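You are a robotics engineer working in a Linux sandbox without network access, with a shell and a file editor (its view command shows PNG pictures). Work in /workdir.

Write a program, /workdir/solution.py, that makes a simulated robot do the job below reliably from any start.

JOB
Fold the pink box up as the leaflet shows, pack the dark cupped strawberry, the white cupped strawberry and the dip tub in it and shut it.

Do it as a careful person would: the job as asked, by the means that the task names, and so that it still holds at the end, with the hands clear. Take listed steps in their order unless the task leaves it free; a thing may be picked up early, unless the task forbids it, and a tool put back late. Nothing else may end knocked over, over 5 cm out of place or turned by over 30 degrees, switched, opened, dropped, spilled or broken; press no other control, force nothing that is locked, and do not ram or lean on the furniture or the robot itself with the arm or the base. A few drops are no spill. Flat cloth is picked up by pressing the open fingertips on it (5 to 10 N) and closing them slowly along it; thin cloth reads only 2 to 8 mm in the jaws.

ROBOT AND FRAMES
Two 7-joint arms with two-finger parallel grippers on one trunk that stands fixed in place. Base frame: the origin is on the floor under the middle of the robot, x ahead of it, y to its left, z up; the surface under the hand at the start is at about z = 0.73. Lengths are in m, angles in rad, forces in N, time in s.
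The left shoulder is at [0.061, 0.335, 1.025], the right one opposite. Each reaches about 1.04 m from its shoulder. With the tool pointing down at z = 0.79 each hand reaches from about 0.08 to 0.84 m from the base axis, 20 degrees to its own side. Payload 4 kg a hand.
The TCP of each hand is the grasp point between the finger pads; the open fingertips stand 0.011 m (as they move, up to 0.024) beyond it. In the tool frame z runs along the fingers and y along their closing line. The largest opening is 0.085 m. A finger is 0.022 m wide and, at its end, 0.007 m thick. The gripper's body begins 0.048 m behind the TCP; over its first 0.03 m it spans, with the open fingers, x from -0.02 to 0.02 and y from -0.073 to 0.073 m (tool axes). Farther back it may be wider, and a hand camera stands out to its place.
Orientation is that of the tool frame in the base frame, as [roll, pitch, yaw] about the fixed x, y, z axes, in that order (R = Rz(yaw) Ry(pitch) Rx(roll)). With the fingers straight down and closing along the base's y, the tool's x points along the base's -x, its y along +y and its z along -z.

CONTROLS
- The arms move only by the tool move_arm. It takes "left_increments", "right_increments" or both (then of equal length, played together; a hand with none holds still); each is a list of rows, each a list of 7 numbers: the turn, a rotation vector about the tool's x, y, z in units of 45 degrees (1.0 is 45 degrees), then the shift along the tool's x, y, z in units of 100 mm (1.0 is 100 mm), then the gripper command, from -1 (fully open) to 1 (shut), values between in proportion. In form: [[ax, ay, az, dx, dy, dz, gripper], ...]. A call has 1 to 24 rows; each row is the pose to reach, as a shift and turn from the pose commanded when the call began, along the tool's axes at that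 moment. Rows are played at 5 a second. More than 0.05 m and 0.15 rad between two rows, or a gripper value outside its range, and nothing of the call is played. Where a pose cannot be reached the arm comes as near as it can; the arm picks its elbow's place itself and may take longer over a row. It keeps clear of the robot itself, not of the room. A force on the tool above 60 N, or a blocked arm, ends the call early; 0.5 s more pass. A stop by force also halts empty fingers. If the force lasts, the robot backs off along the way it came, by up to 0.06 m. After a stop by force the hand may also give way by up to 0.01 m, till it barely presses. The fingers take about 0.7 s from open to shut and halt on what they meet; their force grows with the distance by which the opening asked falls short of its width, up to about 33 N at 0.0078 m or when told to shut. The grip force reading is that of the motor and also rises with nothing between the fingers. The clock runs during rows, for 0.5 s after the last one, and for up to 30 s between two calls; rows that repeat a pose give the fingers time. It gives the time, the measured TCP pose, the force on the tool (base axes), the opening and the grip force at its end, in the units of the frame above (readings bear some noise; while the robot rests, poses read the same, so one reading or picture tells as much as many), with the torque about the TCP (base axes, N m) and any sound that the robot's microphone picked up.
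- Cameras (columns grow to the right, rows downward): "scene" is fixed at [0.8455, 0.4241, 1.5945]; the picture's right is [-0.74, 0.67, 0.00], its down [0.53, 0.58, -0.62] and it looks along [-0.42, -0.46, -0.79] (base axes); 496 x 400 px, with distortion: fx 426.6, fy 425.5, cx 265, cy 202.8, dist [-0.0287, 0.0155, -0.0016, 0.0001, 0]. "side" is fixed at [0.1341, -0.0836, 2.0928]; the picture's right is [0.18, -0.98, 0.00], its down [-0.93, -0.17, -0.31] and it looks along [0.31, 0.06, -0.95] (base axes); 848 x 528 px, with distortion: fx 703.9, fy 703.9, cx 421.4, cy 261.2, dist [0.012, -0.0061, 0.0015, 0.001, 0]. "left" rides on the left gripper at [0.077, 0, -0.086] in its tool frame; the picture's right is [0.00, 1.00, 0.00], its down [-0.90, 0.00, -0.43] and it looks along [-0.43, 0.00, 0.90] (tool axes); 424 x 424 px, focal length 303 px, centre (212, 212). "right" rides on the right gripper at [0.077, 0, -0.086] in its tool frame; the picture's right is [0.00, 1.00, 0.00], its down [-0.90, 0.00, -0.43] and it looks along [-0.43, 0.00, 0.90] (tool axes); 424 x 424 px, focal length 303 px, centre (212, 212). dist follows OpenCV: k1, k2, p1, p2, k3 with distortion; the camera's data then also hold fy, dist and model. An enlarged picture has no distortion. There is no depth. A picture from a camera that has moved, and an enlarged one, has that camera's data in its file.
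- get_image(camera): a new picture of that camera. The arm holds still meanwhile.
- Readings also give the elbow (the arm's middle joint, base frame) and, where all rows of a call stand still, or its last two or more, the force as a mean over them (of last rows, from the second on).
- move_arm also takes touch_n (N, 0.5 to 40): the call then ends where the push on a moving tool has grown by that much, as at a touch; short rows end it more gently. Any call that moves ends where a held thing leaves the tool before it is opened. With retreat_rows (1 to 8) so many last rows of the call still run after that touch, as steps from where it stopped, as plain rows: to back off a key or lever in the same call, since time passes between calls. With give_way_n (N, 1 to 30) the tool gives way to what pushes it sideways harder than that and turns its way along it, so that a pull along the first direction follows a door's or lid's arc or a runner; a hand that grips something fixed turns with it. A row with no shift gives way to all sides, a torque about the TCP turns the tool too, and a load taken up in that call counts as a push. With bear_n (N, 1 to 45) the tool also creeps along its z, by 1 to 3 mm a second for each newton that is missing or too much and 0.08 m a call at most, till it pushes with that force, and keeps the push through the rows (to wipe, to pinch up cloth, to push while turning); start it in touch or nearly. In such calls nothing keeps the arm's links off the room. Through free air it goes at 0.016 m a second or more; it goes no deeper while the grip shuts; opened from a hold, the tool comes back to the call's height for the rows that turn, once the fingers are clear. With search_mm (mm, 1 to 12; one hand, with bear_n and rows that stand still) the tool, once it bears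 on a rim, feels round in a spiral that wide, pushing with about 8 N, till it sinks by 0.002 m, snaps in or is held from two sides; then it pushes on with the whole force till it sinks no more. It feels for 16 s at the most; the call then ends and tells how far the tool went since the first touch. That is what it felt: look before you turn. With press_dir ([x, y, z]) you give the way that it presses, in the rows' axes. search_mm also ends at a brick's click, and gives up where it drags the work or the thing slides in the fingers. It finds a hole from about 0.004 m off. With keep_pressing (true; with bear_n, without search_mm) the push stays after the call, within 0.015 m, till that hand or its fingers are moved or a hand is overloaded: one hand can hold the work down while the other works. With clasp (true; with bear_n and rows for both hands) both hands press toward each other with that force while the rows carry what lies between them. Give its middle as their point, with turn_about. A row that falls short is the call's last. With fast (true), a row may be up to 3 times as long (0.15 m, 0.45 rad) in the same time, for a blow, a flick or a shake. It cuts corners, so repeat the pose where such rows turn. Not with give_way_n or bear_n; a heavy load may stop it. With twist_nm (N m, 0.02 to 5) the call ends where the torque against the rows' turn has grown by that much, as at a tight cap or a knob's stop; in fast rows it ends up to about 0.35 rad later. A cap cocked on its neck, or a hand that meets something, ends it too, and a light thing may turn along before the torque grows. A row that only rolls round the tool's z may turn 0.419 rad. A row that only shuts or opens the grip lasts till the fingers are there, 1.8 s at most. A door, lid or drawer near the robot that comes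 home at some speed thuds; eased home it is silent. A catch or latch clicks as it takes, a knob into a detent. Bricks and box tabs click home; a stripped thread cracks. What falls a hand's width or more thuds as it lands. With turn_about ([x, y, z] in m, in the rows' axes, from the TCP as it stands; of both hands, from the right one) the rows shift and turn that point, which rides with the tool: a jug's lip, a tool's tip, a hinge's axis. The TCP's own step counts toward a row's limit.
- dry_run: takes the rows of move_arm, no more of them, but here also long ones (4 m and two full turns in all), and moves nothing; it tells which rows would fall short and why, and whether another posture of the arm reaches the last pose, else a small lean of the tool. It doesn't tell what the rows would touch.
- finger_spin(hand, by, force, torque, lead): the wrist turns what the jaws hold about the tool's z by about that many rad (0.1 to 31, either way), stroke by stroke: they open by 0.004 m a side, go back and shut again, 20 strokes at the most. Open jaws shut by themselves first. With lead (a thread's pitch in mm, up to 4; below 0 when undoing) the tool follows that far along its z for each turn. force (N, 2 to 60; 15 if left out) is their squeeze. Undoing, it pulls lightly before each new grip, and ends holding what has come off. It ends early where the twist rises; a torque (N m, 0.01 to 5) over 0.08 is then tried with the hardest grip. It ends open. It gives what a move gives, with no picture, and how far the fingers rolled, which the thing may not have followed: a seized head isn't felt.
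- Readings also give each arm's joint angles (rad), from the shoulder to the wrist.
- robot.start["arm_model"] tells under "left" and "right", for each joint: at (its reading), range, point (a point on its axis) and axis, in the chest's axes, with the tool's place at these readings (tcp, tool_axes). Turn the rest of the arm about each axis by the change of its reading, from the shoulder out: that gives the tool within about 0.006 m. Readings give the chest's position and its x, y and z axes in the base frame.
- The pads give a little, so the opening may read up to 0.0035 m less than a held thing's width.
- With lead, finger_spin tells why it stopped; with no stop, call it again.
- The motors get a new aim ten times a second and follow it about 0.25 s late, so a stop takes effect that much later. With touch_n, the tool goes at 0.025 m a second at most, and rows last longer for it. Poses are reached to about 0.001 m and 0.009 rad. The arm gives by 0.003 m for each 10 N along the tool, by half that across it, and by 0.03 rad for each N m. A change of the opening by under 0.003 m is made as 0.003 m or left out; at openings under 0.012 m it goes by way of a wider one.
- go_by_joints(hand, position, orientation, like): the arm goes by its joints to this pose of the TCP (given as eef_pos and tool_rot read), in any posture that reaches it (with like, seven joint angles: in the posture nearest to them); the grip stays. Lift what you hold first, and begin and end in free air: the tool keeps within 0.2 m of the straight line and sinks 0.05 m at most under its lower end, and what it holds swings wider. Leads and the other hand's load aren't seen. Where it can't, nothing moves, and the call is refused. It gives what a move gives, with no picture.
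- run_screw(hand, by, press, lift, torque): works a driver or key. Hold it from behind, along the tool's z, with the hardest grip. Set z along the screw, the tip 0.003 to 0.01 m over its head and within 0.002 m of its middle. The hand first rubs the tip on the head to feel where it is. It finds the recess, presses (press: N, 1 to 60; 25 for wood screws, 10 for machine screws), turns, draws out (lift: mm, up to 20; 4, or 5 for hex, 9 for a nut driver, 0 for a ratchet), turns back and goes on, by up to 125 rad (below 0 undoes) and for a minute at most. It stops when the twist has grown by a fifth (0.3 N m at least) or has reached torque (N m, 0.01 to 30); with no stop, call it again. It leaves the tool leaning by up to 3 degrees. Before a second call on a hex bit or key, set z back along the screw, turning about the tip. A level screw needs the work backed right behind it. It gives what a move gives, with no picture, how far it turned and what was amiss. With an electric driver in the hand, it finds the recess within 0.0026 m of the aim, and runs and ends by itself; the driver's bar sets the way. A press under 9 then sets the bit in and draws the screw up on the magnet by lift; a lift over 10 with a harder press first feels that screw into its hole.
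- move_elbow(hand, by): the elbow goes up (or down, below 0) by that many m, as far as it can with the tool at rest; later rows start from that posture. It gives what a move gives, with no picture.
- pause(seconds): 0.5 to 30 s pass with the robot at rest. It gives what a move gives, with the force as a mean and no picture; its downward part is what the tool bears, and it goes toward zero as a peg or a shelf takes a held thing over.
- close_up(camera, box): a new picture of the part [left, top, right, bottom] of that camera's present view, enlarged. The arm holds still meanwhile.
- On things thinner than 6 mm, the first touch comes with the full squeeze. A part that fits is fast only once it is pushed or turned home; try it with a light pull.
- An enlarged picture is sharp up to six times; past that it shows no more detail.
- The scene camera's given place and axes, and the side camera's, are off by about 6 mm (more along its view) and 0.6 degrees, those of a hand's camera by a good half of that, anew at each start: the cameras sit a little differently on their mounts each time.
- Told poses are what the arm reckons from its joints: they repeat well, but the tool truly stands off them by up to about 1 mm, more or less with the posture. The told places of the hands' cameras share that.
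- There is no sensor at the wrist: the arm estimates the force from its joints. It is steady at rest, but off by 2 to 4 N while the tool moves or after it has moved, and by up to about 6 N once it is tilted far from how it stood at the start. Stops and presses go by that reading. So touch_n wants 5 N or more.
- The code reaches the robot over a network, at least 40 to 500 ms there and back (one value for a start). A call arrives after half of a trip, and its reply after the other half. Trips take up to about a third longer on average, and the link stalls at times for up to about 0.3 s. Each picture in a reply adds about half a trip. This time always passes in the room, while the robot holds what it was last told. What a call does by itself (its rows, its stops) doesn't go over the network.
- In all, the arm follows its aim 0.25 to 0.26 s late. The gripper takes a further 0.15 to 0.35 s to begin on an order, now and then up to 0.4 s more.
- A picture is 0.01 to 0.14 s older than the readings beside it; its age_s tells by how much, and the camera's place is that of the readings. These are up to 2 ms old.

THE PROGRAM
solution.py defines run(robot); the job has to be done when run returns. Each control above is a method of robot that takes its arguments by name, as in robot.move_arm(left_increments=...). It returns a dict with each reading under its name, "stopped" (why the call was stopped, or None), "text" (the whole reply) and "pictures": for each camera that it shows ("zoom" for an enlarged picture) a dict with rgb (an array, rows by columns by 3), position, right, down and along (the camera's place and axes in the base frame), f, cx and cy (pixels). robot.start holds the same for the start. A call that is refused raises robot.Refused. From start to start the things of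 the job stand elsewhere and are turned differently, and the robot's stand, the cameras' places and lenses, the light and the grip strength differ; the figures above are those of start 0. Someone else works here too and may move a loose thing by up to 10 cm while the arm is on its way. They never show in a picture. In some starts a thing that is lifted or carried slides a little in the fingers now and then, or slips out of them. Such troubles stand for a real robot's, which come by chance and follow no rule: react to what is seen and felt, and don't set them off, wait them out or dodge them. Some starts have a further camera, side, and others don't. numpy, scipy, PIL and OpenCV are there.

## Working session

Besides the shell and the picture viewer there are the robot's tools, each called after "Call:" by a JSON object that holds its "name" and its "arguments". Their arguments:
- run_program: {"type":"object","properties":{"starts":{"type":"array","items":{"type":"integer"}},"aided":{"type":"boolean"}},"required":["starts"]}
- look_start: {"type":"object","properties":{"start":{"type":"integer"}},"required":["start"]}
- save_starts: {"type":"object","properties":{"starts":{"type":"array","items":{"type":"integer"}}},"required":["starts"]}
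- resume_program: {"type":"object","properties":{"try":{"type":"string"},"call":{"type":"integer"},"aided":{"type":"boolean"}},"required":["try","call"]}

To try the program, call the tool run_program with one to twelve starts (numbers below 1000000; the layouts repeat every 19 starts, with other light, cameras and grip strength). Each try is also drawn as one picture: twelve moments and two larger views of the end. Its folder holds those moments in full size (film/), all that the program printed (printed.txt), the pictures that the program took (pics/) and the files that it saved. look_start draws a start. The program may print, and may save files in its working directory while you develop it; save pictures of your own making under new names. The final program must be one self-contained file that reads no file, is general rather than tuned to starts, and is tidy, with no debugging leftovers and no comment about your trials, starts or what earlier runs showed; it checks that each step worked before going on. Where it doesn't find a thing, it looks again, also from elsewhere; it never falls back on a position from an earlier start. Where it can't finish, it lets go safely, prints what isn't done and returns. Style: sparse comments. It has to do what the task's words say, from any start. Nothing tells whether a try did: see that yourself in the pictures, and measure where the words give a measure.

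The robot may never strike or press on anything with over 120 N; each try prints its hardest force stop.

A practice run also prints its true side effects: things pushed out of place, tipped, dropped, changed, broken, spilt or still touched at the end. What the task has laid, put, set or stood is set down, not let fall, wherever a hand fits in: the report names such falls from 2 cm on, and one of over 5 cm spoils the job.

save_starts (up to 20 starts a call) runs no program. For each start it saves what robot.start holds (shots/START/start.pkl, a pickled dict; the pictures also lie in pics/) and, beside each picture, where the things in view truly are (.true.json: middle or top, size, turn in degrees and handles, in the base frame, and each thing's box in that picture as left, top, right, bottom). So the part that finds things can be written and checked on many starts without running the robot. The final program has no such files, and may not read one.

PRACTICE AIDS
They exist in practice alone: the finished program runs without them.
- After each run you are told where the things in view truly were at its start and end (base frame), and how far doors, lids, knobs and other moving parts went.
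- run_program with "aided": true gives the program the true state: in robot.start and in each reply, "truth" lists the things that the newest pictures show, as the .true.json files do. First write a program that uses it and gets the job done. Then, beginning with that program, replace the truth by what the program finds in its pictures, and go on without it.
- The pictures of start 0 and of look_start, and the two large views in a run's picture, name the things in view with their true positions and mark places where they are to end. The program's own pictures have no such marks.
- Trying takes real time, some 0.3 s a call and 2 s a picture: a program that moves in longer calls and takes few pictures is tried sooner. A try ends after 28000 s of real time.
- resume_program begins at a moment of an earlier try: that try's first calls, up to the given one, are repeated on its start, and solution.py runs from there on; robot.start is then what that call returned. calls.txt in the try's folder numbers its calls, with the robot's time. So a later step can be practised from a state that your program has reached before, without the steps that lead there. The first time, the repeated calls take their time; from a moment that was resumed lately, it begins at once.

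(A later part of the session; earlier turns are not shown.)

```bash
cd /workdir; cat dev/see.py dev/item.py dev/plan.py dev/dbg.py dev/lg.sh dev/b.sh dev/sv.py dev/mont.py dev/ed.py
```

```text
def band(v0, v1, half0, half1=None):
    half1 = half1 or half0
    return [(-half0, v0), (half0, v0), (half1, v1), (-half1, v1)]


# The blank as it lies flat: name -> (parent, a point on the crease, direction away from it, outline).
PANELS = {
    'base': (None, (0, 0), (0, 1), band(-76.5, 76.5, 91.5)),
    'front': ('base', (0, -76.5), (0, -1), band(-76.5, -125.7, 93)),
    'rim': ('front', (0, -125.7), (0, -1), band(-125.7, -132.4, 89.5)),
    'inner': ('rim', (0, -132.4), (0, -1), band(-132.4, -180.5, 89, 86)),
    'back': ('base', (0, 76.5), (0, 1), band(76.5, 125.8, 91.5)),
    'lid': ('back', (0, 125.8), (0, 1), band(125.8, 269, 87)),
    'flap': ('lid', (0, 269), (0, 1), band(269, 309, 81.5, 70.5)),
}
SIDES = {-1: 'left', 1: 'right'}
for su, name in SIDES.items():
    PANELS[name + ' side'] = ('base', (su * 91.5, 0), (su, 0), (band(-73.2, 73.2, 24.65) + vec(116.15, 0)) * (su, 1))
    for sv, end, ear in ((-1, 133.2, ' front ear'), (1, 129.7, ' back ear')):
        outline = vec((94.5, 73.2), (139.3, 73.2), (139.3, end - 19), (129.3, end), (94.5, end))
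        PANELS[name + ear] = (name + ' side', (0, sv * 73.2), (0, sv), outline * (su, sv))
    outline = vec((87, 131), (95, 133), (102, 137), (110, 145), (118, 156), (128.5, 176), (128.5, 246), (87, 261))
    PANELS[name + ' wing'] = ('lid', (su * 87, 0), (su, 0), outline * (su, 1))


def faces(angles, eye):
    """Outlines (box frame) of the panels' faces that an eye sees, with the creases at these angles."""
    placed, outlines = {None: (np.eye(3), vec(0, 0, 1.5))}, []
    for name, (parent, crease, out, outline) in PANELS.items():
        R, t = placed[parent]
        if angles.get(name):
            fold = turn(out[1] * angles[name], -out[0] * angles[name])
            R, t = R @ fold, t + R @ (np.eye(3) - fold)[:, :2] @ crease
        placed[name] = R, t
        points = np.asarray(outline) @ R[:, :2].T + t
        outlines.append(points + 1.5 * R[:, 2] * np.sign((eye - points[0]) @ R[:, 2]))
    return outlines


class View:
    """A picture, with the error of its camera's mount (mm, degrees; camera axes)."""

    def __init__(self, picture, mount=None):
        self.picture, self.mount = picture, np.zeros(6) if mount is None else mount
        self.eye = np.array(picture['position'])
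        self.axes = np.array([picture[k] for k in ('right', 'down', 'along')])
        rgb = np.asarray(picture['rgb'], np.float32)
        self.red, self.light = rgb[..., 0] - rgb[..., 1], np.log(rgb.mean(2) + 8)
        r, g, b = np.moveaxis(np.log(cv2.GaussianBlur(rgb, (0, 0), 1.3) + 8), 2, 0)
        self.green, self.redness = np.log(rgb[..., 1] + 16), np.log((rgb[..., 0] + 16) / (rgb[..., 1] + 16))
        magenta, lit = (r + b) / 2 - g, g > np.log(45)
        magenta -= np.percentile(cv2.blur(magenta, (7, 7))[lit], 2)
        # 1 on the pink card, -1 on the table, 0 on what may hide either.
        self.card = np.float32((magenta > 0.2) & (r > np.log(55))) - ((magenta < 0.06) & lit)

    def project(self, points):
        c = self.picture
        q = (points - self.eye) @ self.axes.T @ turn(*self.mount[3:]).T + self.mount[:3] / 1000
        x, y = np.moveaxis(q[..., :2] / np.maximum(q[..., 2:], 0.02), -1, 0)
        if c.get('dist') is not None:
            r2 = np.minimum(x * x + y * y, 1)
            x, y = vec(x, y) * (1 + r2 * (c['dist'][0] + r2 * c['dist'][1]))
        return np.stack([c['f'] * x + c['cx'], c.get('fy', c['f']) * y + c['cy']], -1) - 0.5

    def read(self, image, pixels, outside=0.0):
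        grid = np.float32(pixels).reshape(len(pixels), -1, 2)
        return cv2.remap(image, grid, None, cv2.INTER_LINEAR, borderValue=outside).reshape(pixels.shape[:-1])

    def cover(self, box, angles):
        mask = np.zeros(self.card.shape, np.uint8)
        for outline in faces(angles, box.local(self.eye)):
            cv2.fillConvexPoly(mask, np.int32(self.project(box.world(outline)) * 16), 1, shift=4)
        return np.float32(cv2.morphologyEx(mask, cv2.MORPH_CLOSE, np.ones((5, 5))))

    def mismatch(self, box, angles):
        """How many pixels show table where the model is, or card where it is not, away from its edge."""
        cover = cv2.blur(self.cover(box, angles), (5, 5))
        return np.sum((cover > 0.99) & (self.card < 0)) + np.sum((cover < 0.01) & (self.card > 0))

    def edges(self, box, angles, span):
        """Pairs points on the model's silhouette with the card's edge within span pixels."""
        outlines = faces(angles, box.local(self.eye))
        corners = np.concatenate(outlines)
        first = np.cumsum([0] + [len(o) for o in outlines])
        ends = np.concatenate([np.roll(np.arange(a, b), -1) for a, b in zip(first, first[1:])])
        mix = []
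        for i, j in enumerate(ends):
            n = int(np.linalg.norm(corners[j] - corners[i]) / 7)
            mix += [np.bincount((i, j), (1 - t, t), len(corners)) for t in (np.arange(n) + 0.5) / max(n, 1)]
        mix = np.array(mix)
        at = self.project(box.world(mix @ corners))
        start = np.argmax((mix > 0) & (mix[:, ends] > 0), 1)
        along = self.project(box.world(corners[ends[start]])) - self.project(box.world(corners[start]))
        along /= np.linalg.norm(along, axis=1, keepdims=True) + 1e-9
        cover = self.cover(box, angles)
        normal = along[:, ::-1] * (1, -1)
        side = self.read(cover, at - 2.5 * normal, np.nan) - self.read(cover, at + 2.5 * normal, np.nan)
        keep = np.abs(side) > 0.9
        mix, at, along, normal = mix[keep], at[keep], along[keep], normal[keep] * np.sign(side[keep, None])
        if not keep.any():
            return mix, at, normal, 0
        steps = np.arange(-span - 1, span + 1.1, 0.5)
        line = at[:, None] + steps[:, None] * normal[:, None]
        red = np.mean([self.read(self.red, line + k * along[:, None], np.nan) for k in range(-2, 3)], 0)
        drop = np.nan_to_num(red[:, :-4] - red[:, 4:])
        peak = np.argmax(drop, 1)
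        weight = np.maximum(drop - drop.max(1, keepdims=True) / 2, 0) * (abs(np.arange(drop.shape[1]) - peak[:, None]) <= 3)
        found = at + normal * (weight @ steps[2:-2] / (weight.sum(1) + 1e-9))[:, None]
        good = (drop.max(1) > 8) & (self.read(self.card, found - 3 * normal) > 0.5) & (self.read(self.card, found + 3 * normal) < 0.5)
        return mix[good], found[good], normal[good], len(at)


def fit(views, box, angles, free=(), mounts=(), spans=(12, 6, 3)):
    """Fits the box's place, the free creases and the listed mounts to the card's edges.
    Gives place, angles and the share of the silhouette that was found where it belongs."""
    def unpack(x):
        for i, mount in enumerate(mounts):
            mount[:] = x[3 + len(free) + 6 * i:][:6]
        return (Frame(box.x + x[0] / 1000, box.y + x[1] / 1000, box.yaw + x[2]),
                {**angles, **{name: angles.get(name, 0) + a for name, a in zip(free, x[3:])}})

    def misses(x):
        frame, now = unpack(x)
        gaps = [((view.project(frame.world(mix @ np.concatenate(faces(now, frame.local(view.eye))))) - found) * normal).sum(1)
                for view, (mix, found, normal, _) in zip(views, pairs)]
        return np.concatenate(gaps)

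    def cost(x):
        gaps = misses(x) * 4 / span
        return np.r_[np.sign(gaps) * np.sqrt(np.log1p(gaps ** 2)) * span / 4, x / spread]

    spread = np.r_[30, 30, 10, [5] * len(free), [4, 4, 4, 0.4, 0.4, 0.4] * len(mounts)]
    x = np.concatenate([np.zeros(3 + len(free)), *mounts])
    for span in spans:
        pairs = [view.edges(*unpack(x), span) for view in views]
        x = least_squares(cost, x, x_scale=spread, max_nfev=12).x
    hits = np.split(np.abs(misses(x)) < 1.5, np.cumsum([len(p[0]) for p in pairs]))
    return (*unpack(x), min(hit.sum() / max(p[3], 40) for hit, p in zip(hits, pairs)))


def search(views, around, angles, far, yaws):
    """The place within far mm and these turns where the model covers most card and least table."""
    points, chance = [], np.random.default_rng(0)
    for o in faces(angles, vec(0, 0, 1000)):
        for b, c in zip(o[1:], o[2:]):
            count = round(np.linalg.norm(np.cross(b - o[0], c - o[0])) / 400)
            points += list(chance.dirichlet((1, 1, 1), count) @ (o[0], b, c))
    for shifts, turns in ((np.arange(-far, far + 1, 14.0), yaws), (np.arange(-12, 13, 3.0), np.arange(-6, 7, 2))):
        grid = np.stack(np.meshgrid(shifts, shifts, [0]), -1).reshape(-1, 1, 3) / 1000
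        frames = [Frame(around.x, around.y, around.yaw + a) for a in turns]
        score = np.array([sum(v.read(v.card, v.project(f.world(points) + grid)).sum(1) for v in views) for f in frames])
        i, j = np.unravel_index(np.argmax(score), score.shape)
        around = Frame(*(around.o + grid[j, 0])[:2], frames[i].yaw)
    return around


def measure(view, box, angles, names):
    """As fit, but first tries each named crease at all its angles, with a leaning to the one expected."""
    for name in names:
        def merit(a):
            return -view.mismatch(box, {**angles, name: a}) - 1.5 * abs(a - angles[name])

        angles = {**angles, name: max(np.arange(-70 if 'ear' in name else 0, 111, 5.0), key=merit)}
    return fit([view], box, angles, list(names))


def blur(image, sigma):
    return cv2.GaussianBlur(image, (0, 0), sigma)


def shifted(image, x, y):
    return cv2.warpAffine(image, np.float32([[1, 0, -x], [0, 1, -y]]), image.shape[::-1], borderValue=np.nan)


def top_view(view, image, around, z, far):
    """The picture laid on the plane at height z, one pixel a millimetre."""
    steps = np.arange(-far, far + 1.0)
    return view.read(image, view.project(around.world(np.stack(np.meshgrid(steps, steps, [z]), -1)[:, :, 0])), np.nan)


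def peak(score, around):
    row, column = np.unravel_index(np.argmax(np.nan_to_num(score)), score.shape)
    far = len(score) // 2
    return Frame(*around.world((column - far, row - far, 0))[:2], around.yaw), score[row, column], (row, column)


def find_tubs(view, around, far):
    """Finds the tub's pale lid by its edge and the red ring that is printed on it."""
    def rings(image, radii):
        top = blur(top_view(view, image, around, 35, far + 28), 0.8)
        return np.array([[shifted(top, r * cosd(a), r * sind(a)) for a in range(0, 360, 15)] for r in radii])

    def stands_out(step, inside, outside, grain):
        return np.clip(step / (abs(inside - outside) + abs(inside - np.roll(inside, 1, 0)) + grain), -1, 1).mean(0)

    inside, on, outside, beyond = rings(view.green, (15.5, 18.5, 21.5, 27))
    score = 0.35 * stands_out((inside + outside) / 2 - on, inside, outside, 0.01) + 0.3 * stands_out(outside - beyond, inside, outside, 0.05)
    inside, on, outside = rings(view.redness, (15.5, 18.5, 21.5))
    tub, best, _ = peak(blur(score + 0.35 * stands_out(on - np.maximum(inside, outside), inside, outside, 0.008), 0.6), around)
    return [tub] if best > 0.34 else []


def ovals(view, around, far, yaws):
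    """How much of a cup's oval about each place is darker within than without, or of another tint."""
    light, red, card = (top_view(view, image, around, 18, far + 32) for image in (view.green, view.redness, view.card))
    light, body, ground, sign = blur(light, 0.8), blur(red, 2.5), blur(red, 1.2), np.where(blur(card, 1.5) > 0.5, -1.0, 1.0)

    def step(yaw, a):
        def at(image, r):
            return shifted(image, *(turn(z=yaw) @ ((26 + r) * cosd(a), (21 + r) * sind(a), 0))[:2])

        return np.clip(np.maximum((at(light, 2) - at(light, -2)) / 0.5, (at(body, -5) - at(ground, 3)) * at(sign, 5) / 0.2), 0, 1)

    return blur(np.max([np.mean([step(yaw, a) for a in range(0, 360, 15)], 0) for yaw in yaws], 0), 1)[32:-32, 32:-32]


def find_berries(view, around, far, least=0.63):
    """The cupped berries in sight, darkest first; each frame's x runs along its berry, across the stripes."""
    score, found = ovals(view, around, far, range(0, 180, 30)), []
    radius, tubs = np.hypot(*np.mgrid[-32:33, -32:33]), find_tubs(view, around, far + 20)
    for _ in range(8):
        berry, best, (row, column) = peak(score, around)
        cv2.circle(score, (int(column), int(row)), 30, 0, -1)
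        if not best > least - 0.07:
            break
        light, red = (blur(top_view(view, image, berry, 30, 32), 0.8) for image in (view.green, view.redness))
        slopes = [(dx + 1j * dy)[radius < 14] for dy, dx in (np.gradient(light / 4), np.gradient(red))]
        grain = sum((s * s / (abs(s * s) + 1e-4)).mean() for s in slopes) / 2
        if not abs(grain) > 0.19 or any(apart(tub, berry) < 32 for tub in tubs):
            continue
        berry = Frame(berry.x, berry.y, berry.yaw + np.angle(grain, deg=True) / 2)
        berry, best, _ = peak(ovals(view, berry, 8, [0]), berry)
        darkness = 5 * red[radius < 14].mean() - np.median(light[radius < 14]) + np.nanmedian(light[radius > 30])
        if best > least:
            found.append((-darkness, len(found), berry))
    return [berry for *_, berry in sorted(found)]


# Where the wrists come nearest to and farthest from their shoulders while they work on the box.
WRISTS = {'left': ((-117, 225, 330), (-135, 70, 330), (0, 475, 270), (200, 25, 410)),
          'right': ((-135, -70, 330), (140, -90, 340), (15, 37, 310))}


def room_map(views, box):
    """How far (mm) each place, in 4 mm cells from (0, -600), lies from the nearest that is not known to be bare table."""
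    cells = np.stack(np.meshgrid(np.arange(250), np.arange(300), [0]), -1)[:, :, 0] * 0.004 + (0, -0.6, TABLE)
    bare = np.uint8(np.any([view.read(view.card, view.project(cells)) < -0.9 for view in views], 0))
    for outline in faces({}, vec(0, 0, 1000)):
        cv2.fillConvexPoly(bare, np.int32((box.world(outline)[:, :2] + (0, 0.6)) * 250 + 0.5), 1)
    bare = cv2.morphologyEx(cv2.medianBlur(bare, 3), cv2.MORPH_CLOSE, np.ones((5, 5)))
    return (cv2.distanceTransform(bare, cv2.DIST_L2, 5) - cv2.distanceTransform(1 - bare, cv2.DIST_L2, 5)) * 4


def best_place(room, box):
    """A place near the box's own with room for the fingers all round and both arms in reach; None if its own will do."""
    rim = np.concatenate([np.linspace(a, b, int(np.linalg.norm(a - b) / 25), endpoint=False)
                          for o in faces({}, vec(0, 0, 1000)) for a, b in zip(o, np.roll(o, 1, 0))])
    weight = np.where(rim[:, 0] < -80, 0.03, 0.5)

    def cost(frame, shifts):
        cells = np.float32((frame.world(rim)[:, :2] + shifts[:, None, :2] + (0, 0.6)) * 250)
        total = np.maximum(32 - cv2.remap(room, cells, None, cv2.INTER_LINEAR), 0) ** 2 @ weight
        for h, points in WRISTS.items():
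            far = np.linalg.norm(frame.world(points) + shifts[:, None] - SHOULDER[h], axis=2) * 1000
            total += (4 * np.maximum(298 - far, 0) ** 2 + 0.3 * np.maximum(far - 695, 0) ** 2).sum(1)
        return total + (shifts ** 2).sum(1) * 1e4 + 0.1 * (frame.yaw - box.yaw) ** 2

    steps = np.arange(-0.14, 0.141, 0.008)
    shifts = np.stack(np.meshgrid(steps, steps, [0]), -1).reshape(-1, 3)
    frames = [Frame(box.x, box.y, yaw) for yaw in range(-15, 26, 5)]
    costs = np.array([cost(frame, shifts) for frame in frames])
    i, j = np.unravel_index(np.argmin(costs), costs.shape)
    print('   place', round(cost(box, np.zeros((1, 3)))[0]), round(costs[i, j]), shifts[j, :2] * 1000, frames[i].yaw)
    if cost(box, np.zeros((1, 3)))[0] > costs[i, j] + 400:
        return Frame(*(box.o + shifts[j])[:2], frames[i].yaw)


import pickle, builtins
from PIL import Image
np.set_printoptions(precision=1, suppress=True, linewidth=170)
def print(*a):
    with open('log.txt','a') as f: builtins.print(*a,file=f)
    if str(a[0]).startswith(('Stopped','Halted')): builtins.print(*a)
KNOWN=('stops so far','time','left','right','chest')
def _note(self):
    for l in self.last['text'].split('\n'):
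        if (not l.startswith(KNOWN) or 'hand' in l[:12]) and 'hardest press' not in l: print('   >>',self.last['time'],l[:110])
Arms.note=_note
PIV={'pink box back wall':(0,76.5),'pink box front wall':(0,-76.5),'pink box left side':(-91.5,0),'pink box right side':(91.5,0)}
def true_box(truth,prev=None):
    A=[];Bq=[]
    th={t['name']:t for t in truth}
    for n,q in PIV.items():
        if n in th: A.append(q); Bq.append(th[n]['pivot'][:2])
    if 'pink box' in th: A.append((0,0)); Bq.append(th['pink box']['centre'][:2])
    for n,q in (('pink box lid',125.8),('pink box lid flap',269)):
        if n in th and abs(th[n]['pivot'][2]-0.7315)<0.002: A.append((0,q)); Bq.append(th[n]['pivot'][:2])
    if len(A)<2: return prev
    A=np.array(A)/1000;Bq=np.array(Bq); a=A-A.mean(0); b=Bq-Bq.mean(0)
    yaw=np.arctan2((a[:,0]*b[:,1]-a[:,1]*b[:,0]).sum(),(a*b).sum())
    c=Bq.mean(0)-turn(z=np.degrees(yaw))[:2,:2]@A.mean(0)
    return Frame(c[0],c[1],np.degrees(yaw))
def snap(): pass
NAMES={'front wall':'front','wall top':'rim','inner wall':'inner','back wall':'back','lid flap':'flap','left lid wing':'left wing','right lid wing':'right wing'}
def short(n): return ''.join(w[0] for w in n.split()) if ' ' in n else n
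LAST={}; NV=[0]
_view=Job.view
def view_(self,h,frame,spot):
    get=self.robot.get_image
    class R:
        def get_image(_,camera):
            r=get(camera=camera); LAST['truth']=r.get('truth'); NV[0]+=1
            pickle.dump(dict(pic=dict(r['pictures'][camera]),hand=h,truth=r.get('truth'),mount=self.mounts[h].copy(),angles=dict(self.angles),box=self.box and (self.box.x,self.box.y,self.box.yaw),time=r.get('time')),open(f'v{NV[0]:03d}.pkl','wb'))
            return r
    robot=self.robot; self.robot=R()
    try: return _view(self,h,frame,spot)
    finally: self.robot=robot
Job.view=view_
def report_(self,what,*a):
    T=LAST.get('truth') or []; head=f"{self.arms.last['time']:.0f} v{NV[0]} {what}"
    if what in('look','cal'):
        tb=true_box(T); ta={NAMES.get(t['name'][9:],t['name'][9:]):t['now'] for t in T if 'now' in t}
        e=np.r_[tb.local(self.box.o)[:2],self.box.yaw-tb.yaw] if tb else ''
        ex=a[1] if len(a)>1 else {}
        mv=np.r_[LAST['b'].local(self.box.o)[:2],self.box.yaw-LAST['b'].yaw] if 'b' in LAST else np.zeros(3); LAST['b']=self.box
        print(head,f'{a[0]:.2f}',f'MOVED {mv}' if abs(mv).max()>5 else '','err',e,' '.join(f"{short(n)}={self.angles.get(n,0):.0f}/{ta.get(n,np.nan):.0f}" for n in PANELS if n in ex or abs(ta.get(n,self.angles.get(n,0))-self.angles.get(n,0))>4))
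    elif what=='item':
        things=[t for t in T if 'straw' in t['name'] or 'dip' in t['name']]
        for f in a[0][:1]:
            if things:
                t=min(things,key=lambda t:np.linalg.norm(f.o[:2]-t['centre'][:2])); print(head,t['name'],'err',f.local(t['centre'])[:2],round((f.yaw-t['yaw'])%180-90),'step',round(apart(f,a[1]),1))
            else: print(head,f.o*1000,round(f.yaw),'step',round(apart(f,a[1]),1))
        if not a[0]: print(head,'none')
    else: print(head,*a)
Job.report=report_
_go=Arms.go
def go_(self,*a,**k):
    _go(self,*a,**k)
    for h in HANDS:
        if h in k and np.linalg.norm(self.pose(h)[0]-self.aim[h][0])>0.0018: print('   trim',h,(self.pose(h)[0]-self.aim[h][0])*1000)
Arms.go=go_
# condensed logs: sh dev/lg.sh RUN [width]
for d in /workdir/runs/$1*; do echo == $(basename $d); sed -E 's/  +/ /g; s/\[ /[/g; s/ rim=90\/[78].//; s/ inner=89\/[91]...?//' $d/log.txt | grep -vE "look 0.[6-9]. ?err [^=]*$| cal 0.[6-9]|hold \[| bent | pinch | down | slide | edge | lifted |as much as was asked| trim " | sed -E 's/ err \[[^]]*\]//' | cut -c1-${2:-110}; done
cd /workdir; cat dev/core.py dev/see.py dev/item.py dev/plan.py dev/fold.py dev/job.py dev/dbg.py $1 > solution.py; python3 -m py_compile solution.py; date +%T
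# sv.py RUN v1 v2 ... : draws logged views with the model at the logged (prior) box, refitted
import sys
exec(open('/workdir/dev/off.py').read())
ims=[]
for a in sys.argv[1:]:
    if '_' in a: run=a; continue
    d=pickle.load(open(f'/workdir/runs/{run}/v{int(a):03d}.pkl','rb')); v=View(d['pic'],d['mount']); ang={**d['angles'],**true_angles(d['truth'] or [])}
    b,_,sh=fit([v],Frame(*d['box']),ang); im=draw(v,b,ang); cv2.putText(im,f'{run} {a} {sh:.2f}',(5,30),0,1,(255,255,0),2); ims.append(im)
mont(ims,min(len(ims),3),600)
import sys, numpy as np, cv2, glob
from PIL import Image
# usage: mont.py run cols width names...
run=sorted(glob.glob('/workdir/runs/'+(sys.argv[1] if sys.argv[1]!='-' else '')+'*'))[-1]; cols=int(sys.argv[2]); W=int(sys.argv[3])
fs=[]
for n in sys.argv[4:]: fs+=sorted(glob.glob(f'{run}/{n}.png'))
ims=[]
for f in fs:
    im=np.array(Image.open(f).convert('RGB')); im=cv2.resize(im,(W,int(im.shape[0]*W/im.shape[1])),interpolation=cv2.INTER_AREA).copy()
    cv2.putText(im,f.split('/')[-1][:-4],(4,16),0,0.55,(255,255,0),2); ims.append(im)
H=max(i.shape[0] for i in ims); ims=[np.pad(i,((0,H-i.shape[0]),(0,0),(0,0))) for i in ims]
while len(ims)%cols: ims.append(ims[0]*0)
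Image.fromarray(np.vstack([np.hstack(ims[r:r+cols]) for r in range(0,len(ims),cols)])).save('/workdir/view/m.png'); print(run,len(fs))
def sub(f,a,b):
    f='/workdir/dev/'+f; s=open(f).read(); assert s.count(a)==1,(f,a,s.count(a)); open(f,'w').write(s.replace(a,b))
```

```bash
cd /workdir; ls runs | tail -30; sh dev/lg.sh 061_start31 220 | tail -40
```

```text
055_start0
055_start13
055_start2
055_start3
056_start13
056_start2
056_start3
056_start5
057_start17
057_start2
058_start2
059_start21
059_start24
059_start26
059_start28
059_start31
059_start32
059_start35
059_start36
060_start36
061_start26
061_start31
061_start32
061_start35
061_start36
061_start38
061_start39
061_start41
061_start42
061_start44
 miss [-6.1 -0.5 19.6] [-30.1 33.9 15.9]
91 v10 look 0.86 ls=93/94 lfe=-42/-43 lbe=-44/-43
 miss [7. 1.1 16.7] [41.2 34.3 23.5]
 miss [8.3 2.2 19.1] [37.7 34.2 19.6]
133 v13 look 0.84 rs=93/93 rfe=-41/-42 rbe=-42/-42
165 v16 look 0.82 rs=84/84 rbe=91/91
182 v17 look 0.81 ls=86/86 lbe=91/90
216 v20 look 0.83 ls=86/86 lfe=90/89
233 v21 look 0.83 rs=83/84 rfe=90/91
241 v22 look 0.81 rs=92/92
249 v23 look 0.83 ls=92/92
285 v24 look 0.76 front=45/33 rim=0/22
 >> 311.5 heard: click, click
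 rim [-6.6 -1.3 21. ] [0.5 -70.5 52.1]
317 v25 look 0.86 front=90/89
353 v28 look 0.70 lw=45/45
374 v30 look 0.70 rw=23/16
385 v31 look 0.68 rw=49/49
394 v32 look 1.00 
432 v34 look 0.96 flap=88/86
496 v37 look 0.73 back=45/45 lid=16/nan
511 v40 item dark cupped strawberry 4 step 1.0
 set [0.6 0.2 10.2] 41.300000000000004 [-2.6 2.2 1.4]
530 v41 packed [array([50., 12.])]
539 v43 item white cupped strawberry 5 step 6.0
 set [0.8 1. 9.9] 41.300000000000004 [-0.5 1. 1.6]
559 v44 packed [array([49. , 12.1]), array([-49., 13.])]
566 v46 item dip tub 22 step 1.0
 set [0.4 0.7 13.7] 48.0 [-1.8 0.6 2.7]
584 v47 packed [array([50., 12.]), array([-49., 13.]), array([1., -15.])]
 tuck [7.5 1.4 -0.1] [80.9 186.2 133.2] [-5.9 1.1 1.8] [-81. 186.3 139.9]
 tuck [4.4 -0.4 3.3] [88.5 45.7 137.5] [-4.8 0.8 3.6] [-88.1 46.6 139.1]
 tuck [0.9 3.3 8.8] [89. 3.2 110.6] [-4.4 4.3 5.4] [-87.2 4.7 113.3]
 tuck [-8.3 10.5 28.4] [93.8 -4.8 107. ] [0.9 5.7 24.6] [-87.4 -1.4 108.8]
 tuck [0.9 0.6 0.5] [132.8 1.5 98.7] [-1.6 0.3 0.5] [-132.2 2.8 103.4]
612 v48 look 0.28 back=45/nan lid=16/23 lw=89/65 rw=89/54
614 v49 look 0.30 back=45/nan lid=16/23 lw=89/65 rw=89/54
615 v50 look 0.28 back=45/nan lid=16/23 lw=89/65 rw=89/54
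617 v51 look 0.28 back=45/nan lid=16/23 lw=89/65 rw=89/54
Stopped: the box is not found again. Not done: shut the box.
```

```bash
cd /workdir; for s in 26 32 35 36 38 39 41 42 44; do echo == $s; sed -E 's/  +/ /g; s/\[ /[/g' runs/061_start$s/log.txt | grep -E "tuck|Halted|Stopped|MOVED|packed|shut|item|left the|none|back=[89]" | sed -E 's/ err \[[^]]*\]//' | cut -c1-130; done
```

```text
== 26
47 v7 look 0.75 MOVED [21.7 -17.3 -10.9] 
59 v8 look 0.76 MOVED [5.4 -3.2 -4. ] 
564 v44 item dark cupped strawberry 7 step 0.9
583 v45 packed [array([51., 13.])]
594 v48 item white cupped strawberry 2 step 0.0
614 v49 packed [array([50.2, 13. ]), array([-49., 14.])]
620 v51 item dip tub 48 step 0.0
639 v52 packed [array([50., 12.]), array([-49., 14.]), array([0., -12.])]
 tuck [5.9 -0.8 -3.4] [79.9 186.2 134.1] [-5.3 -0. 0.7] [-81.8 185.9 139.2]
 tuck [3.6 1.8 0.7] [88.4 46.8 138.2] [-3.7 -0.9 0.8] [-88.4 45.9 138. ]
 tuck [4.7 -1.5 1.2] [88.8 1.5 108.5] [-2. 3. 0.] [-89. 1.3 107.2]
 tuck [1.4 -0.2 -0.1] [95.4 -9.6 88.3] [0.8 0.3 -0.9] [-96.4 -11.1 87.1]
 tuck [0.2 -0.6 -0.2] [132.1 2.5 99.3] [1.1 0.1 -1.7] [-132.9 2.5 102. ]
665 v53 look 0.79 back=91/nan lid=59/60
 shut [0.6 0.1 0.9] [-0.4 -17.7 54.1]
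== 32
45 v7 look 0.83 MOVED [-17.5 12.1 4. ] 
534 v41 item none
542 v43 item dark cupped strawberry 0 step 1.0
561 v44 packed [array([49., 13.])]
568 v46 item white cupped strawberry 3 step 1.0
587 v47 packed [array([49., 12.]), array([-51., 13.])]
593 v49 item dip tub -46 step 0.0
612 v50 packed [array([49., 12.]), array([-52., 14.]), array([-2., -12.])]
 tuck [5.2 1. 0.3] [79.7 185. 134.1] [-4.1 1.5 2.5] [-81.5 184.9 139.6]
 tuck [4. 0. 3.1] [88.4 46.7 137.6] [-2.4 1.3 1.5] [-87.9 45.9 137.6]
 tuck [3.1 0.4 2.1] [89.6 2.3 107.5] [-3. 1.8 3.3] [-88.1 1.1 107.2]
 tuck [-0.4 1.1 3. ] [95.1 -10.3 88.8] [1.4 1.3 3.5] [-95.7 -10.9 87.4]
 tuck [-0.3 1. 0.4] [132. 2.3 99. ] [1.1 -0.3 0.9] [-132.4 1.9 101.9]
638 v51 look 0.82 MOVED [-0.3 -6.4 -0.4] back=91/nan lid=58/59
 shut [0.2 0.7 3.6] [0. -18.2 54. ]
== 35
560 v39 item dark cupped strawberry 2 step 0.1
581 v40 packed [array([51., 12.])]
591 v42 item white cupped strawberry 1 step 1.4
612 v43 packed [array([50., 13.]), array([-49., 13.])]
620 v45 item dip tub 12 step 2.0
642 v46 packed [array([50., 12.]), array([-49., 13.]), array([1., -13.])]
 tuck [6. 2.6 -1.9] [80.7 182.6 134. ] [-5.1 -0.2 -0.3] [-81.6 182.7 139.7]
 tuck [3.8 1.8 0.2] [88.2 45.7 136.8] [-2.3 2.3 -0.6] [-87.8 44.9 137.8]
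 tuck [3.7 2.4 2.1] [89.2 1.7 107. ] [-1.7 3.7 0.4] [-88.9 0.3 106.3]
 >> 664.8 stopped in row 6 (left hand): the held thing left the tool; the commanded pose is now the measured one
 tuck [0.1 1.5 0.8] [95.1 -9.6 88.7] [-0.4 1.4 -0.7] [-96.1 -10.6 87.4]
 tuck [-1.7 2.7 0.5] [132.5 2.7 99.2] [0.5 -0.7 -0.6] [-132.6 2.4 102. ]
675 v47 look 0.84 MOVED [0.5 -6. 0.1] back=92/nan lid=59/60
 shut [0.6 0.2 2.4] [0.1 -17.7 53.9]
== 36
53 v7 look 0.75 MOVED [45.9 -18. -11.1] 
65 v8 look 0.78 MOVED [30.4 -8.9 -5.7] 
545 v42 item dark cupped strawberry 3 step 1.3
564 v43 packed [array([51., 13.])]
572 v45 item white cupped strawberry 5 step 1.0
591 v46 packed [array([51., 13.]), array([-49., 14.])]
597 v48 item dip tub -34 step 1.0
616 v49 packed [array([51., 13.]), array([-47., 11.]), array([1., -12.])]
 tuck [3.3 1.2 -1.4] [79.9 184.9 134.4] [-4.5 1.3 -0.2] [-80.9 186.5 138.8]
 tuck [2.5 0.6 1.8] [88. 46.1 138.3] [-3.8 0.1 -1.7] [-87. 46.7 137.9]
 tuck [1.8 -0.6 2.7] [88.9 1.8 108.6] [-1. 1.8 0.6] [-87.5 2.3 107.2]
 >> 634.3 stopped in row 7 (left hand): the held thing left the tool; the commanded pose is now the measured one
 tuck [-1.1 1.3 2.4] [95. -10. 88.8] [1.4 0.6 0.5] [-94.4 -10.7 86.7]
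 tuck [-0.9 -0.2 0.2] [131.9 2.6 98.3] [1. 2. -0.6] [-133. 2. 101.8]
642 v50 look 0.81 MOVED [0.6 -9.5 0. ] back=91/nan lid=58/59
 shut [-0.3 0.1 1.6] [0. -17.8 53.5]
== 38
47 v7 look 0.78 MOVED [14.3 -10.5 -1.6] 
516 v39 item dark cupped strawberry 2 step 1.0
535 v40 packed [array([49., 12.])]
542 v42 item white cupped strawberry 5 step 1.4
562 v43 packed [array([49., 12.]), array([-51., 13.])]
569 v45 item dip tub 70 step 0.0
588 v46 packed [array([49., 12.]), array([-52., 13.]), array([-2., -12.])]
 tuck [3. -1.1 -0.7] [78.9 185.7 135. ] [-5.5 -1.2 3.5] [-79.8 185.4 138.9]
 tuck [2.8 -1.9 3.3] [87.5 46.7 138.1] [-1.9 0.1 3.5] [-87.3 45.9 138.9]
 tuck [1.9 -2.1 2.1] [88.3 1.5 108.3] [-2.5 0.3 4.9] [-87.7 1.4 107.9]
 tuck [-1.4 -2.3 3.3] [94.9 -9.3 89.5] [0.4 -0.4 1.8] [-95.3 -11. 87.3]
 tuck [-0.6 -2. 0.5] [132. 1.6 100. ] [1.4 -0.9 1.6] [-132.6 2. 101.8]
616 v47 look 0.82 back=91/nan lid=59/60
 shut [-0.2 -2.3 3.5] [-0.5 -18.2 54.9]
== 39
555 v40 item dark cupped strawberry 2 step 0.0
574 v41 packed [array([50., 12.])]
581 v43 item white cupped strawberry 3 step 0.9
602 v44 packed [array([50., 12.]), array([-51.2, 13. ])]
608 v46 item dip tub -16 step 1.0
627 v47 packed [array([50., 12.]), array([-51., 10.]), array([-2., -13.])]
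 tuck [2.9 0.6 -2.6] [79.3 185.3 133.5] [-6.7 1.3 0.5] [-83. 185.1 138.4]
 tuck [0.9 -0.1 1.7] [87.5 45.3 136.5] [-5.8 0.7 -1.2] [-89.2 45.6 137.7]
 tuck [1.6 0.7 0.7] [88.5 2. 108.2] [-2.9 1.8 1.3] [-89.3 0.9 106. ]
 tuck [-3.7 2.3 3.9] [94. -10.2 89. ] [-0.8 -1. -0.2] [-96.2 -12. 87.4]
 tuck [-3.8 1.4 -1.5] [131.5 2.6 98.4] [0.4 -0.6 0.1] [-132.9 1.4 101.5]
657 v48 look 0.87 MOVED [-0.3 -8.5 -0.6] back=91/nan lid=58/59
 shut [-2.1 1.5 1.2] [-0.9 -18.3 53.8]
== 41
50 v7 look 0.80 MOVED [1.3 -2.7 -7.6] 
586 v46 item dark cupped strawberry 1 step 1.4
606 v47 packed [array([50., 14.])]
614 v49 item white cupped strawberry 2 step 1.0
634 v50 packed [array([50., 14.]), array([-49., 15.])]
641 v52 item dip tub 36 step 1.0
662 v53 packed [array([50., 14.]), array([-49., 14.]), array([1., -11.])]
 tuck [5.7 0. -1.6] [80.3 184. 134.5] [-5.3 -1.5 -1. ] [-81.5 184.7 139.9]
 tuck [3.6 1.1 1.8] [87.9 46.8 137.1] [-4.5 -0. 1.3] [-88. 45.5 137.8]
 tuck [4.1 0.5 4.3] [88.6 2.2 108.3] [-3.3 1.3 0.4] [-88.8 1.3 106.7]
 >> 680.7 stopped in row 6 (left hand): the held thing left the tool; the commanded pose is now the measured one
 tuck [-1.2 0.5 3.6] [94.5 -10.1 88.3] [0.6 -1.7 0.6] [-96.2 -10.9 87.1]
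 tuck [0.3 0.7 0.9] [132.3 2.3 99. ] [-0.1 0.1 -1.1] [-133.1 2.3 101.9]
691 v54 look 0.80 back=91/nan lid=60/61
 shut [2.4 -0.6 2.1] [0.1 -18. 54.4]
== 42
50 v7 look 0.83 MOVED [-22.4 6.6 2.3] 
555 v39 item dark cupped strawberry 1 step 1.0
577 v40 packed [array([49., 12.])]
584 v42 item white cupped strawberry 0 step 0.1
606 v43 packed [array([49., 12.]), array([-50.1, 14. ])]
613 v45 item dip tub -66 step 0.0
634 v46 packed [array([49., 12.]), array([-50.1, 14. ]), array([0., -15.])]
 tuck [5.6 0.8 -0.3] [80.2 184.4 133.9] [-4.1 -1.1 1. ] [-81.8 184.9 139.4]
 tuck [3.9 1.2 2.6] [87.9 46. 137.2] [-2.6 -0.5 1.1] [-88.6 46.3 137.7]
 tuck [3.3 -0.7 4.4] [88.9 1. 107.5] [-4.6 0.6 3.2] [-88.9 1.5 107.1]
 tuck [0.3 0.3 3.2] [95.1 -9.4 87.6] [0.4 0.4 1.7] [-96.4 -10.9 86.9]
 tuck [0.5 1. 1. ] [132.1 2.3 98.3] [-1. 0.7 0.1] [-133.3 2.2 101.7]
664 v47 look 0.83 back=91/nan lid=60/61
 shut [1.7 -0.5 2.1] [-0.9 -17.8 53.2]
== 44
47 v7 look 0.82 MOVED [40.7 -3.3 -3.7] 
60 v8 look 0.77 MOVED [9.4 -1.1 -1.2] 
530 v40 item dark cupped strawberry 5 step 2.2
551 v41 packed [array([49.2, 12. ])]
559 v43 item white cupped strawberry 2 step 2.3
579 v44 packed [array([49.2, 12. ]), array([-50. , 11.1])]
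586 v46 item dip tub -41 step 1.0
606 v47 packed [array([48.6, 12.2]), array([-50. , 11.1]), array([0., -12.])]
 tuck [5.1 -0.6 0.6] [79.9 185.3 134.3] [-5.6 1.3 0.8] [-80.9 185.8 139.1]
 >> 622.3 stopped in row 15 (left hand): the held thing left the tool; the commanded pose is now the measured one
 tuck [1. -0.4 3.3] [88.1 47.2 137.6] [-1.8 1.4 0.9] [-88.2 46.1 138.6]
 tuck [3.5 0.4 5.6] [88.9 1.6 107.3] [-3.3 3.5 3. ] [-88.4 2. 106.6]
 >> 626.9 stopped in row 7 (left hand): the held thing left the tool; the commanded pose is now the measured one
 tuck [-1.2 2.9 5.3] [94.5 -9.4 87.5] [-0.2 -0.2 1.6] [-94.8 -10.9 86.7]
 tuck [-0.8 0.7 2.1] [132.2 2.3 98.4] [0.8 0.7 -0.5] [-132.9 2.4 101.8]
636 v48 look 0.85 back=92/nan lid=59/61
 shut [-1.7 1.8 4.7] [-0.2 -18.1 53.6]
```

```bash
cd /workdir; ls runs/061_start31 runs/061_start31/film | head -100 | tr '\n' ' '; tail -30 runs/061_start31/calls.txt | cut -c1-200; python3 dev/sv.py 061_start31 37 47 48; sed -E 's/  +/ /g; s/\[ /[/g' runs/061_start31/log.txt | tail -32 | cut -c1-170
```

```text
runs/061_start31: calls.txt film film.png log.txt pics printed.txt solution.py v001.pkl v002.pkl v003.pkl v004.pkl v005.pkl v006.pkl v007.pkl v008.pkl v009.pkl v010.pkl v011.pkl v012.pkl v013.pkl v014.pkl v015.pkl v016.pkl v017.pkl v018.pkl v019.pkl v020.pkl v021.pkl v022.pkl v023.pkl v024.pkl v025.pkl v026.pkl v027.pkl v028.pkl v029.pkl v030.pkl v031.pkl v032.pkl v033.pkl v034.pkl v035.pkl v036.pkl v037.pkl v038.pkl v039.pkl v040.pkl v041.pkl v042.pkl v043.pkl v044.pkl v045.pkl v046.pkl v047.pkl v048.pkl v049.pkl v050.pkl v051.pkl  runs/061_start31/film: 00_0s.png 01_30s.png 02_61s.png 03_86s.png 04_112s.png 05_145s.png 06_196s.png 07_247s.png 08_311s.png 09_393s.png 10_517s.png 11_622s.png 269 565.5 s move_arm
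270 565.5 s get_image
271 566.8 s move_arm
272 569.2 s move_arm
273 570.8 s move_arm
274 574.0 s move_arm
275 576.4 s move_arm
276 577.6 s move_arm
277 578.8 s move_arm
278 580.4 s move_arm
279 584.4 s move_arm
280 584.4 s get_image
281 587.9 s move_arm
282 591.5 s move_arm
283 594.3 s move_arm
284 597.9 s move_arm
285 600.6 s move_arm
286 603.2 s move_arm
287 605.6 s move_arm
288 608.2 s move_arm
289 611.6 s move_arm
290 611.6 s get_image
291 613.5 s move_arm
292 613.5 s get_image
293 615.2 s move_arm
294 615.2 s get_image
295 617.0 s move_arm
296 617.1 s get_image
297 619.9 s move_arm
298 622.2 s move_arm
 lifted [1.6 10.3 2.3] [42.3 257.4 29. ]
 bent [1.6 -0.3 2.6] [41.6 218.7 18. ]
432 v34 look 0.96 err [1.4 1.9 0.1] flap=88/86
441 v35 look 0.63 err [1.4 0.9 0.1] 
451 v35 hold [-0.6 0.3 39.2]
452 v36 look 0.74 err [1.3 1. -0. ] 
496 v37 look 0.73 err [1. -0.1 0.5] back=45/45 lid=16/nan
503 v38 look 0.77 err [1.1 -0.2 0.3] 
511 v40 item dark cupped strawberry err [-1.6 1.4] 4 step 1.0
 set [0.6 0.2 10.2] 41.300000000000004 [-2.6 2.2 1.4]
530 v41 look 0.75 err [1.1 -0.1 0.3] 
530 v41 packed [array([50., 12.])]
539 v43 item white cupped strawberry err [-1.4 0.8] 5 step 6.0
 set [0.8 1. 9.9] 41.300000000000004 [-0.5 1. 1.6]
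559 v44 look 0.75 err [1.4 -0.6 0.3] 
559 v44 packed [array([49. , 12.1]), array([-49., 13.])]
566 v46 item dip tub err [-1.7 -1.5] 22 step 1.0
 set [0.4 0.7 13.7] 48.0 [-1.8 0.6 2.7]
584 v47 look 0.76 err [1.2 -0. 0.3] 
584 v47 packed [array([50., 12.]), array([-49., 13.]), array([1., -15.])]
 trim right [1.4 0.4 1.3]
 tuck [7.5 1.4 -0.1] [80.9 186.2 133.2] [-5.9 1.1 1.8] [-81. 186.3 139.9]
 tuck [4.4 -0.4 3.3] [88.5 45.7 137.5] [-4.8 0.8 3.6] [-88.1 46.6 139.1]
 tuck [0.9 3.3 8.8] [89. 3.2 110.6] [-4.4 4.3 5.4] [-87.2 4.7 113.3]
 tuck [-8.3 10.5 28.4] [93.8 -4.8 107. ] [0.9 5.7 24.6] [-87.4 -1.4 108.8]
 tuck [0.9 0.6 0.5] [132.8 1.5 98.7] [-1.6 0.3 0.5] [-132.2 2.8 103.4]
612 v48 look 0.28 err [9.2 22.2 -2.9] back=45/nan lid=16/23 lw=89/65 rw=89/54
614 v49 look 0.30 err [9.2 22.2 -2.9] back=45/nan lid=16/23 lw=89/65 rw=89/54
 trim right [1.1 -0.4 1.7]
615 v50 look 0.28 err [9.2 22.2 -2.9] back=45/nan lid=16/23 lw=89/65 rw=89/54
617 v51 look 0.28 err [9.2 22.2 -2.9] back=45/nan lid=16/23 lw=89/65 rw=89/54
Stopped: the box is not found again. Not done: shut the box.
```

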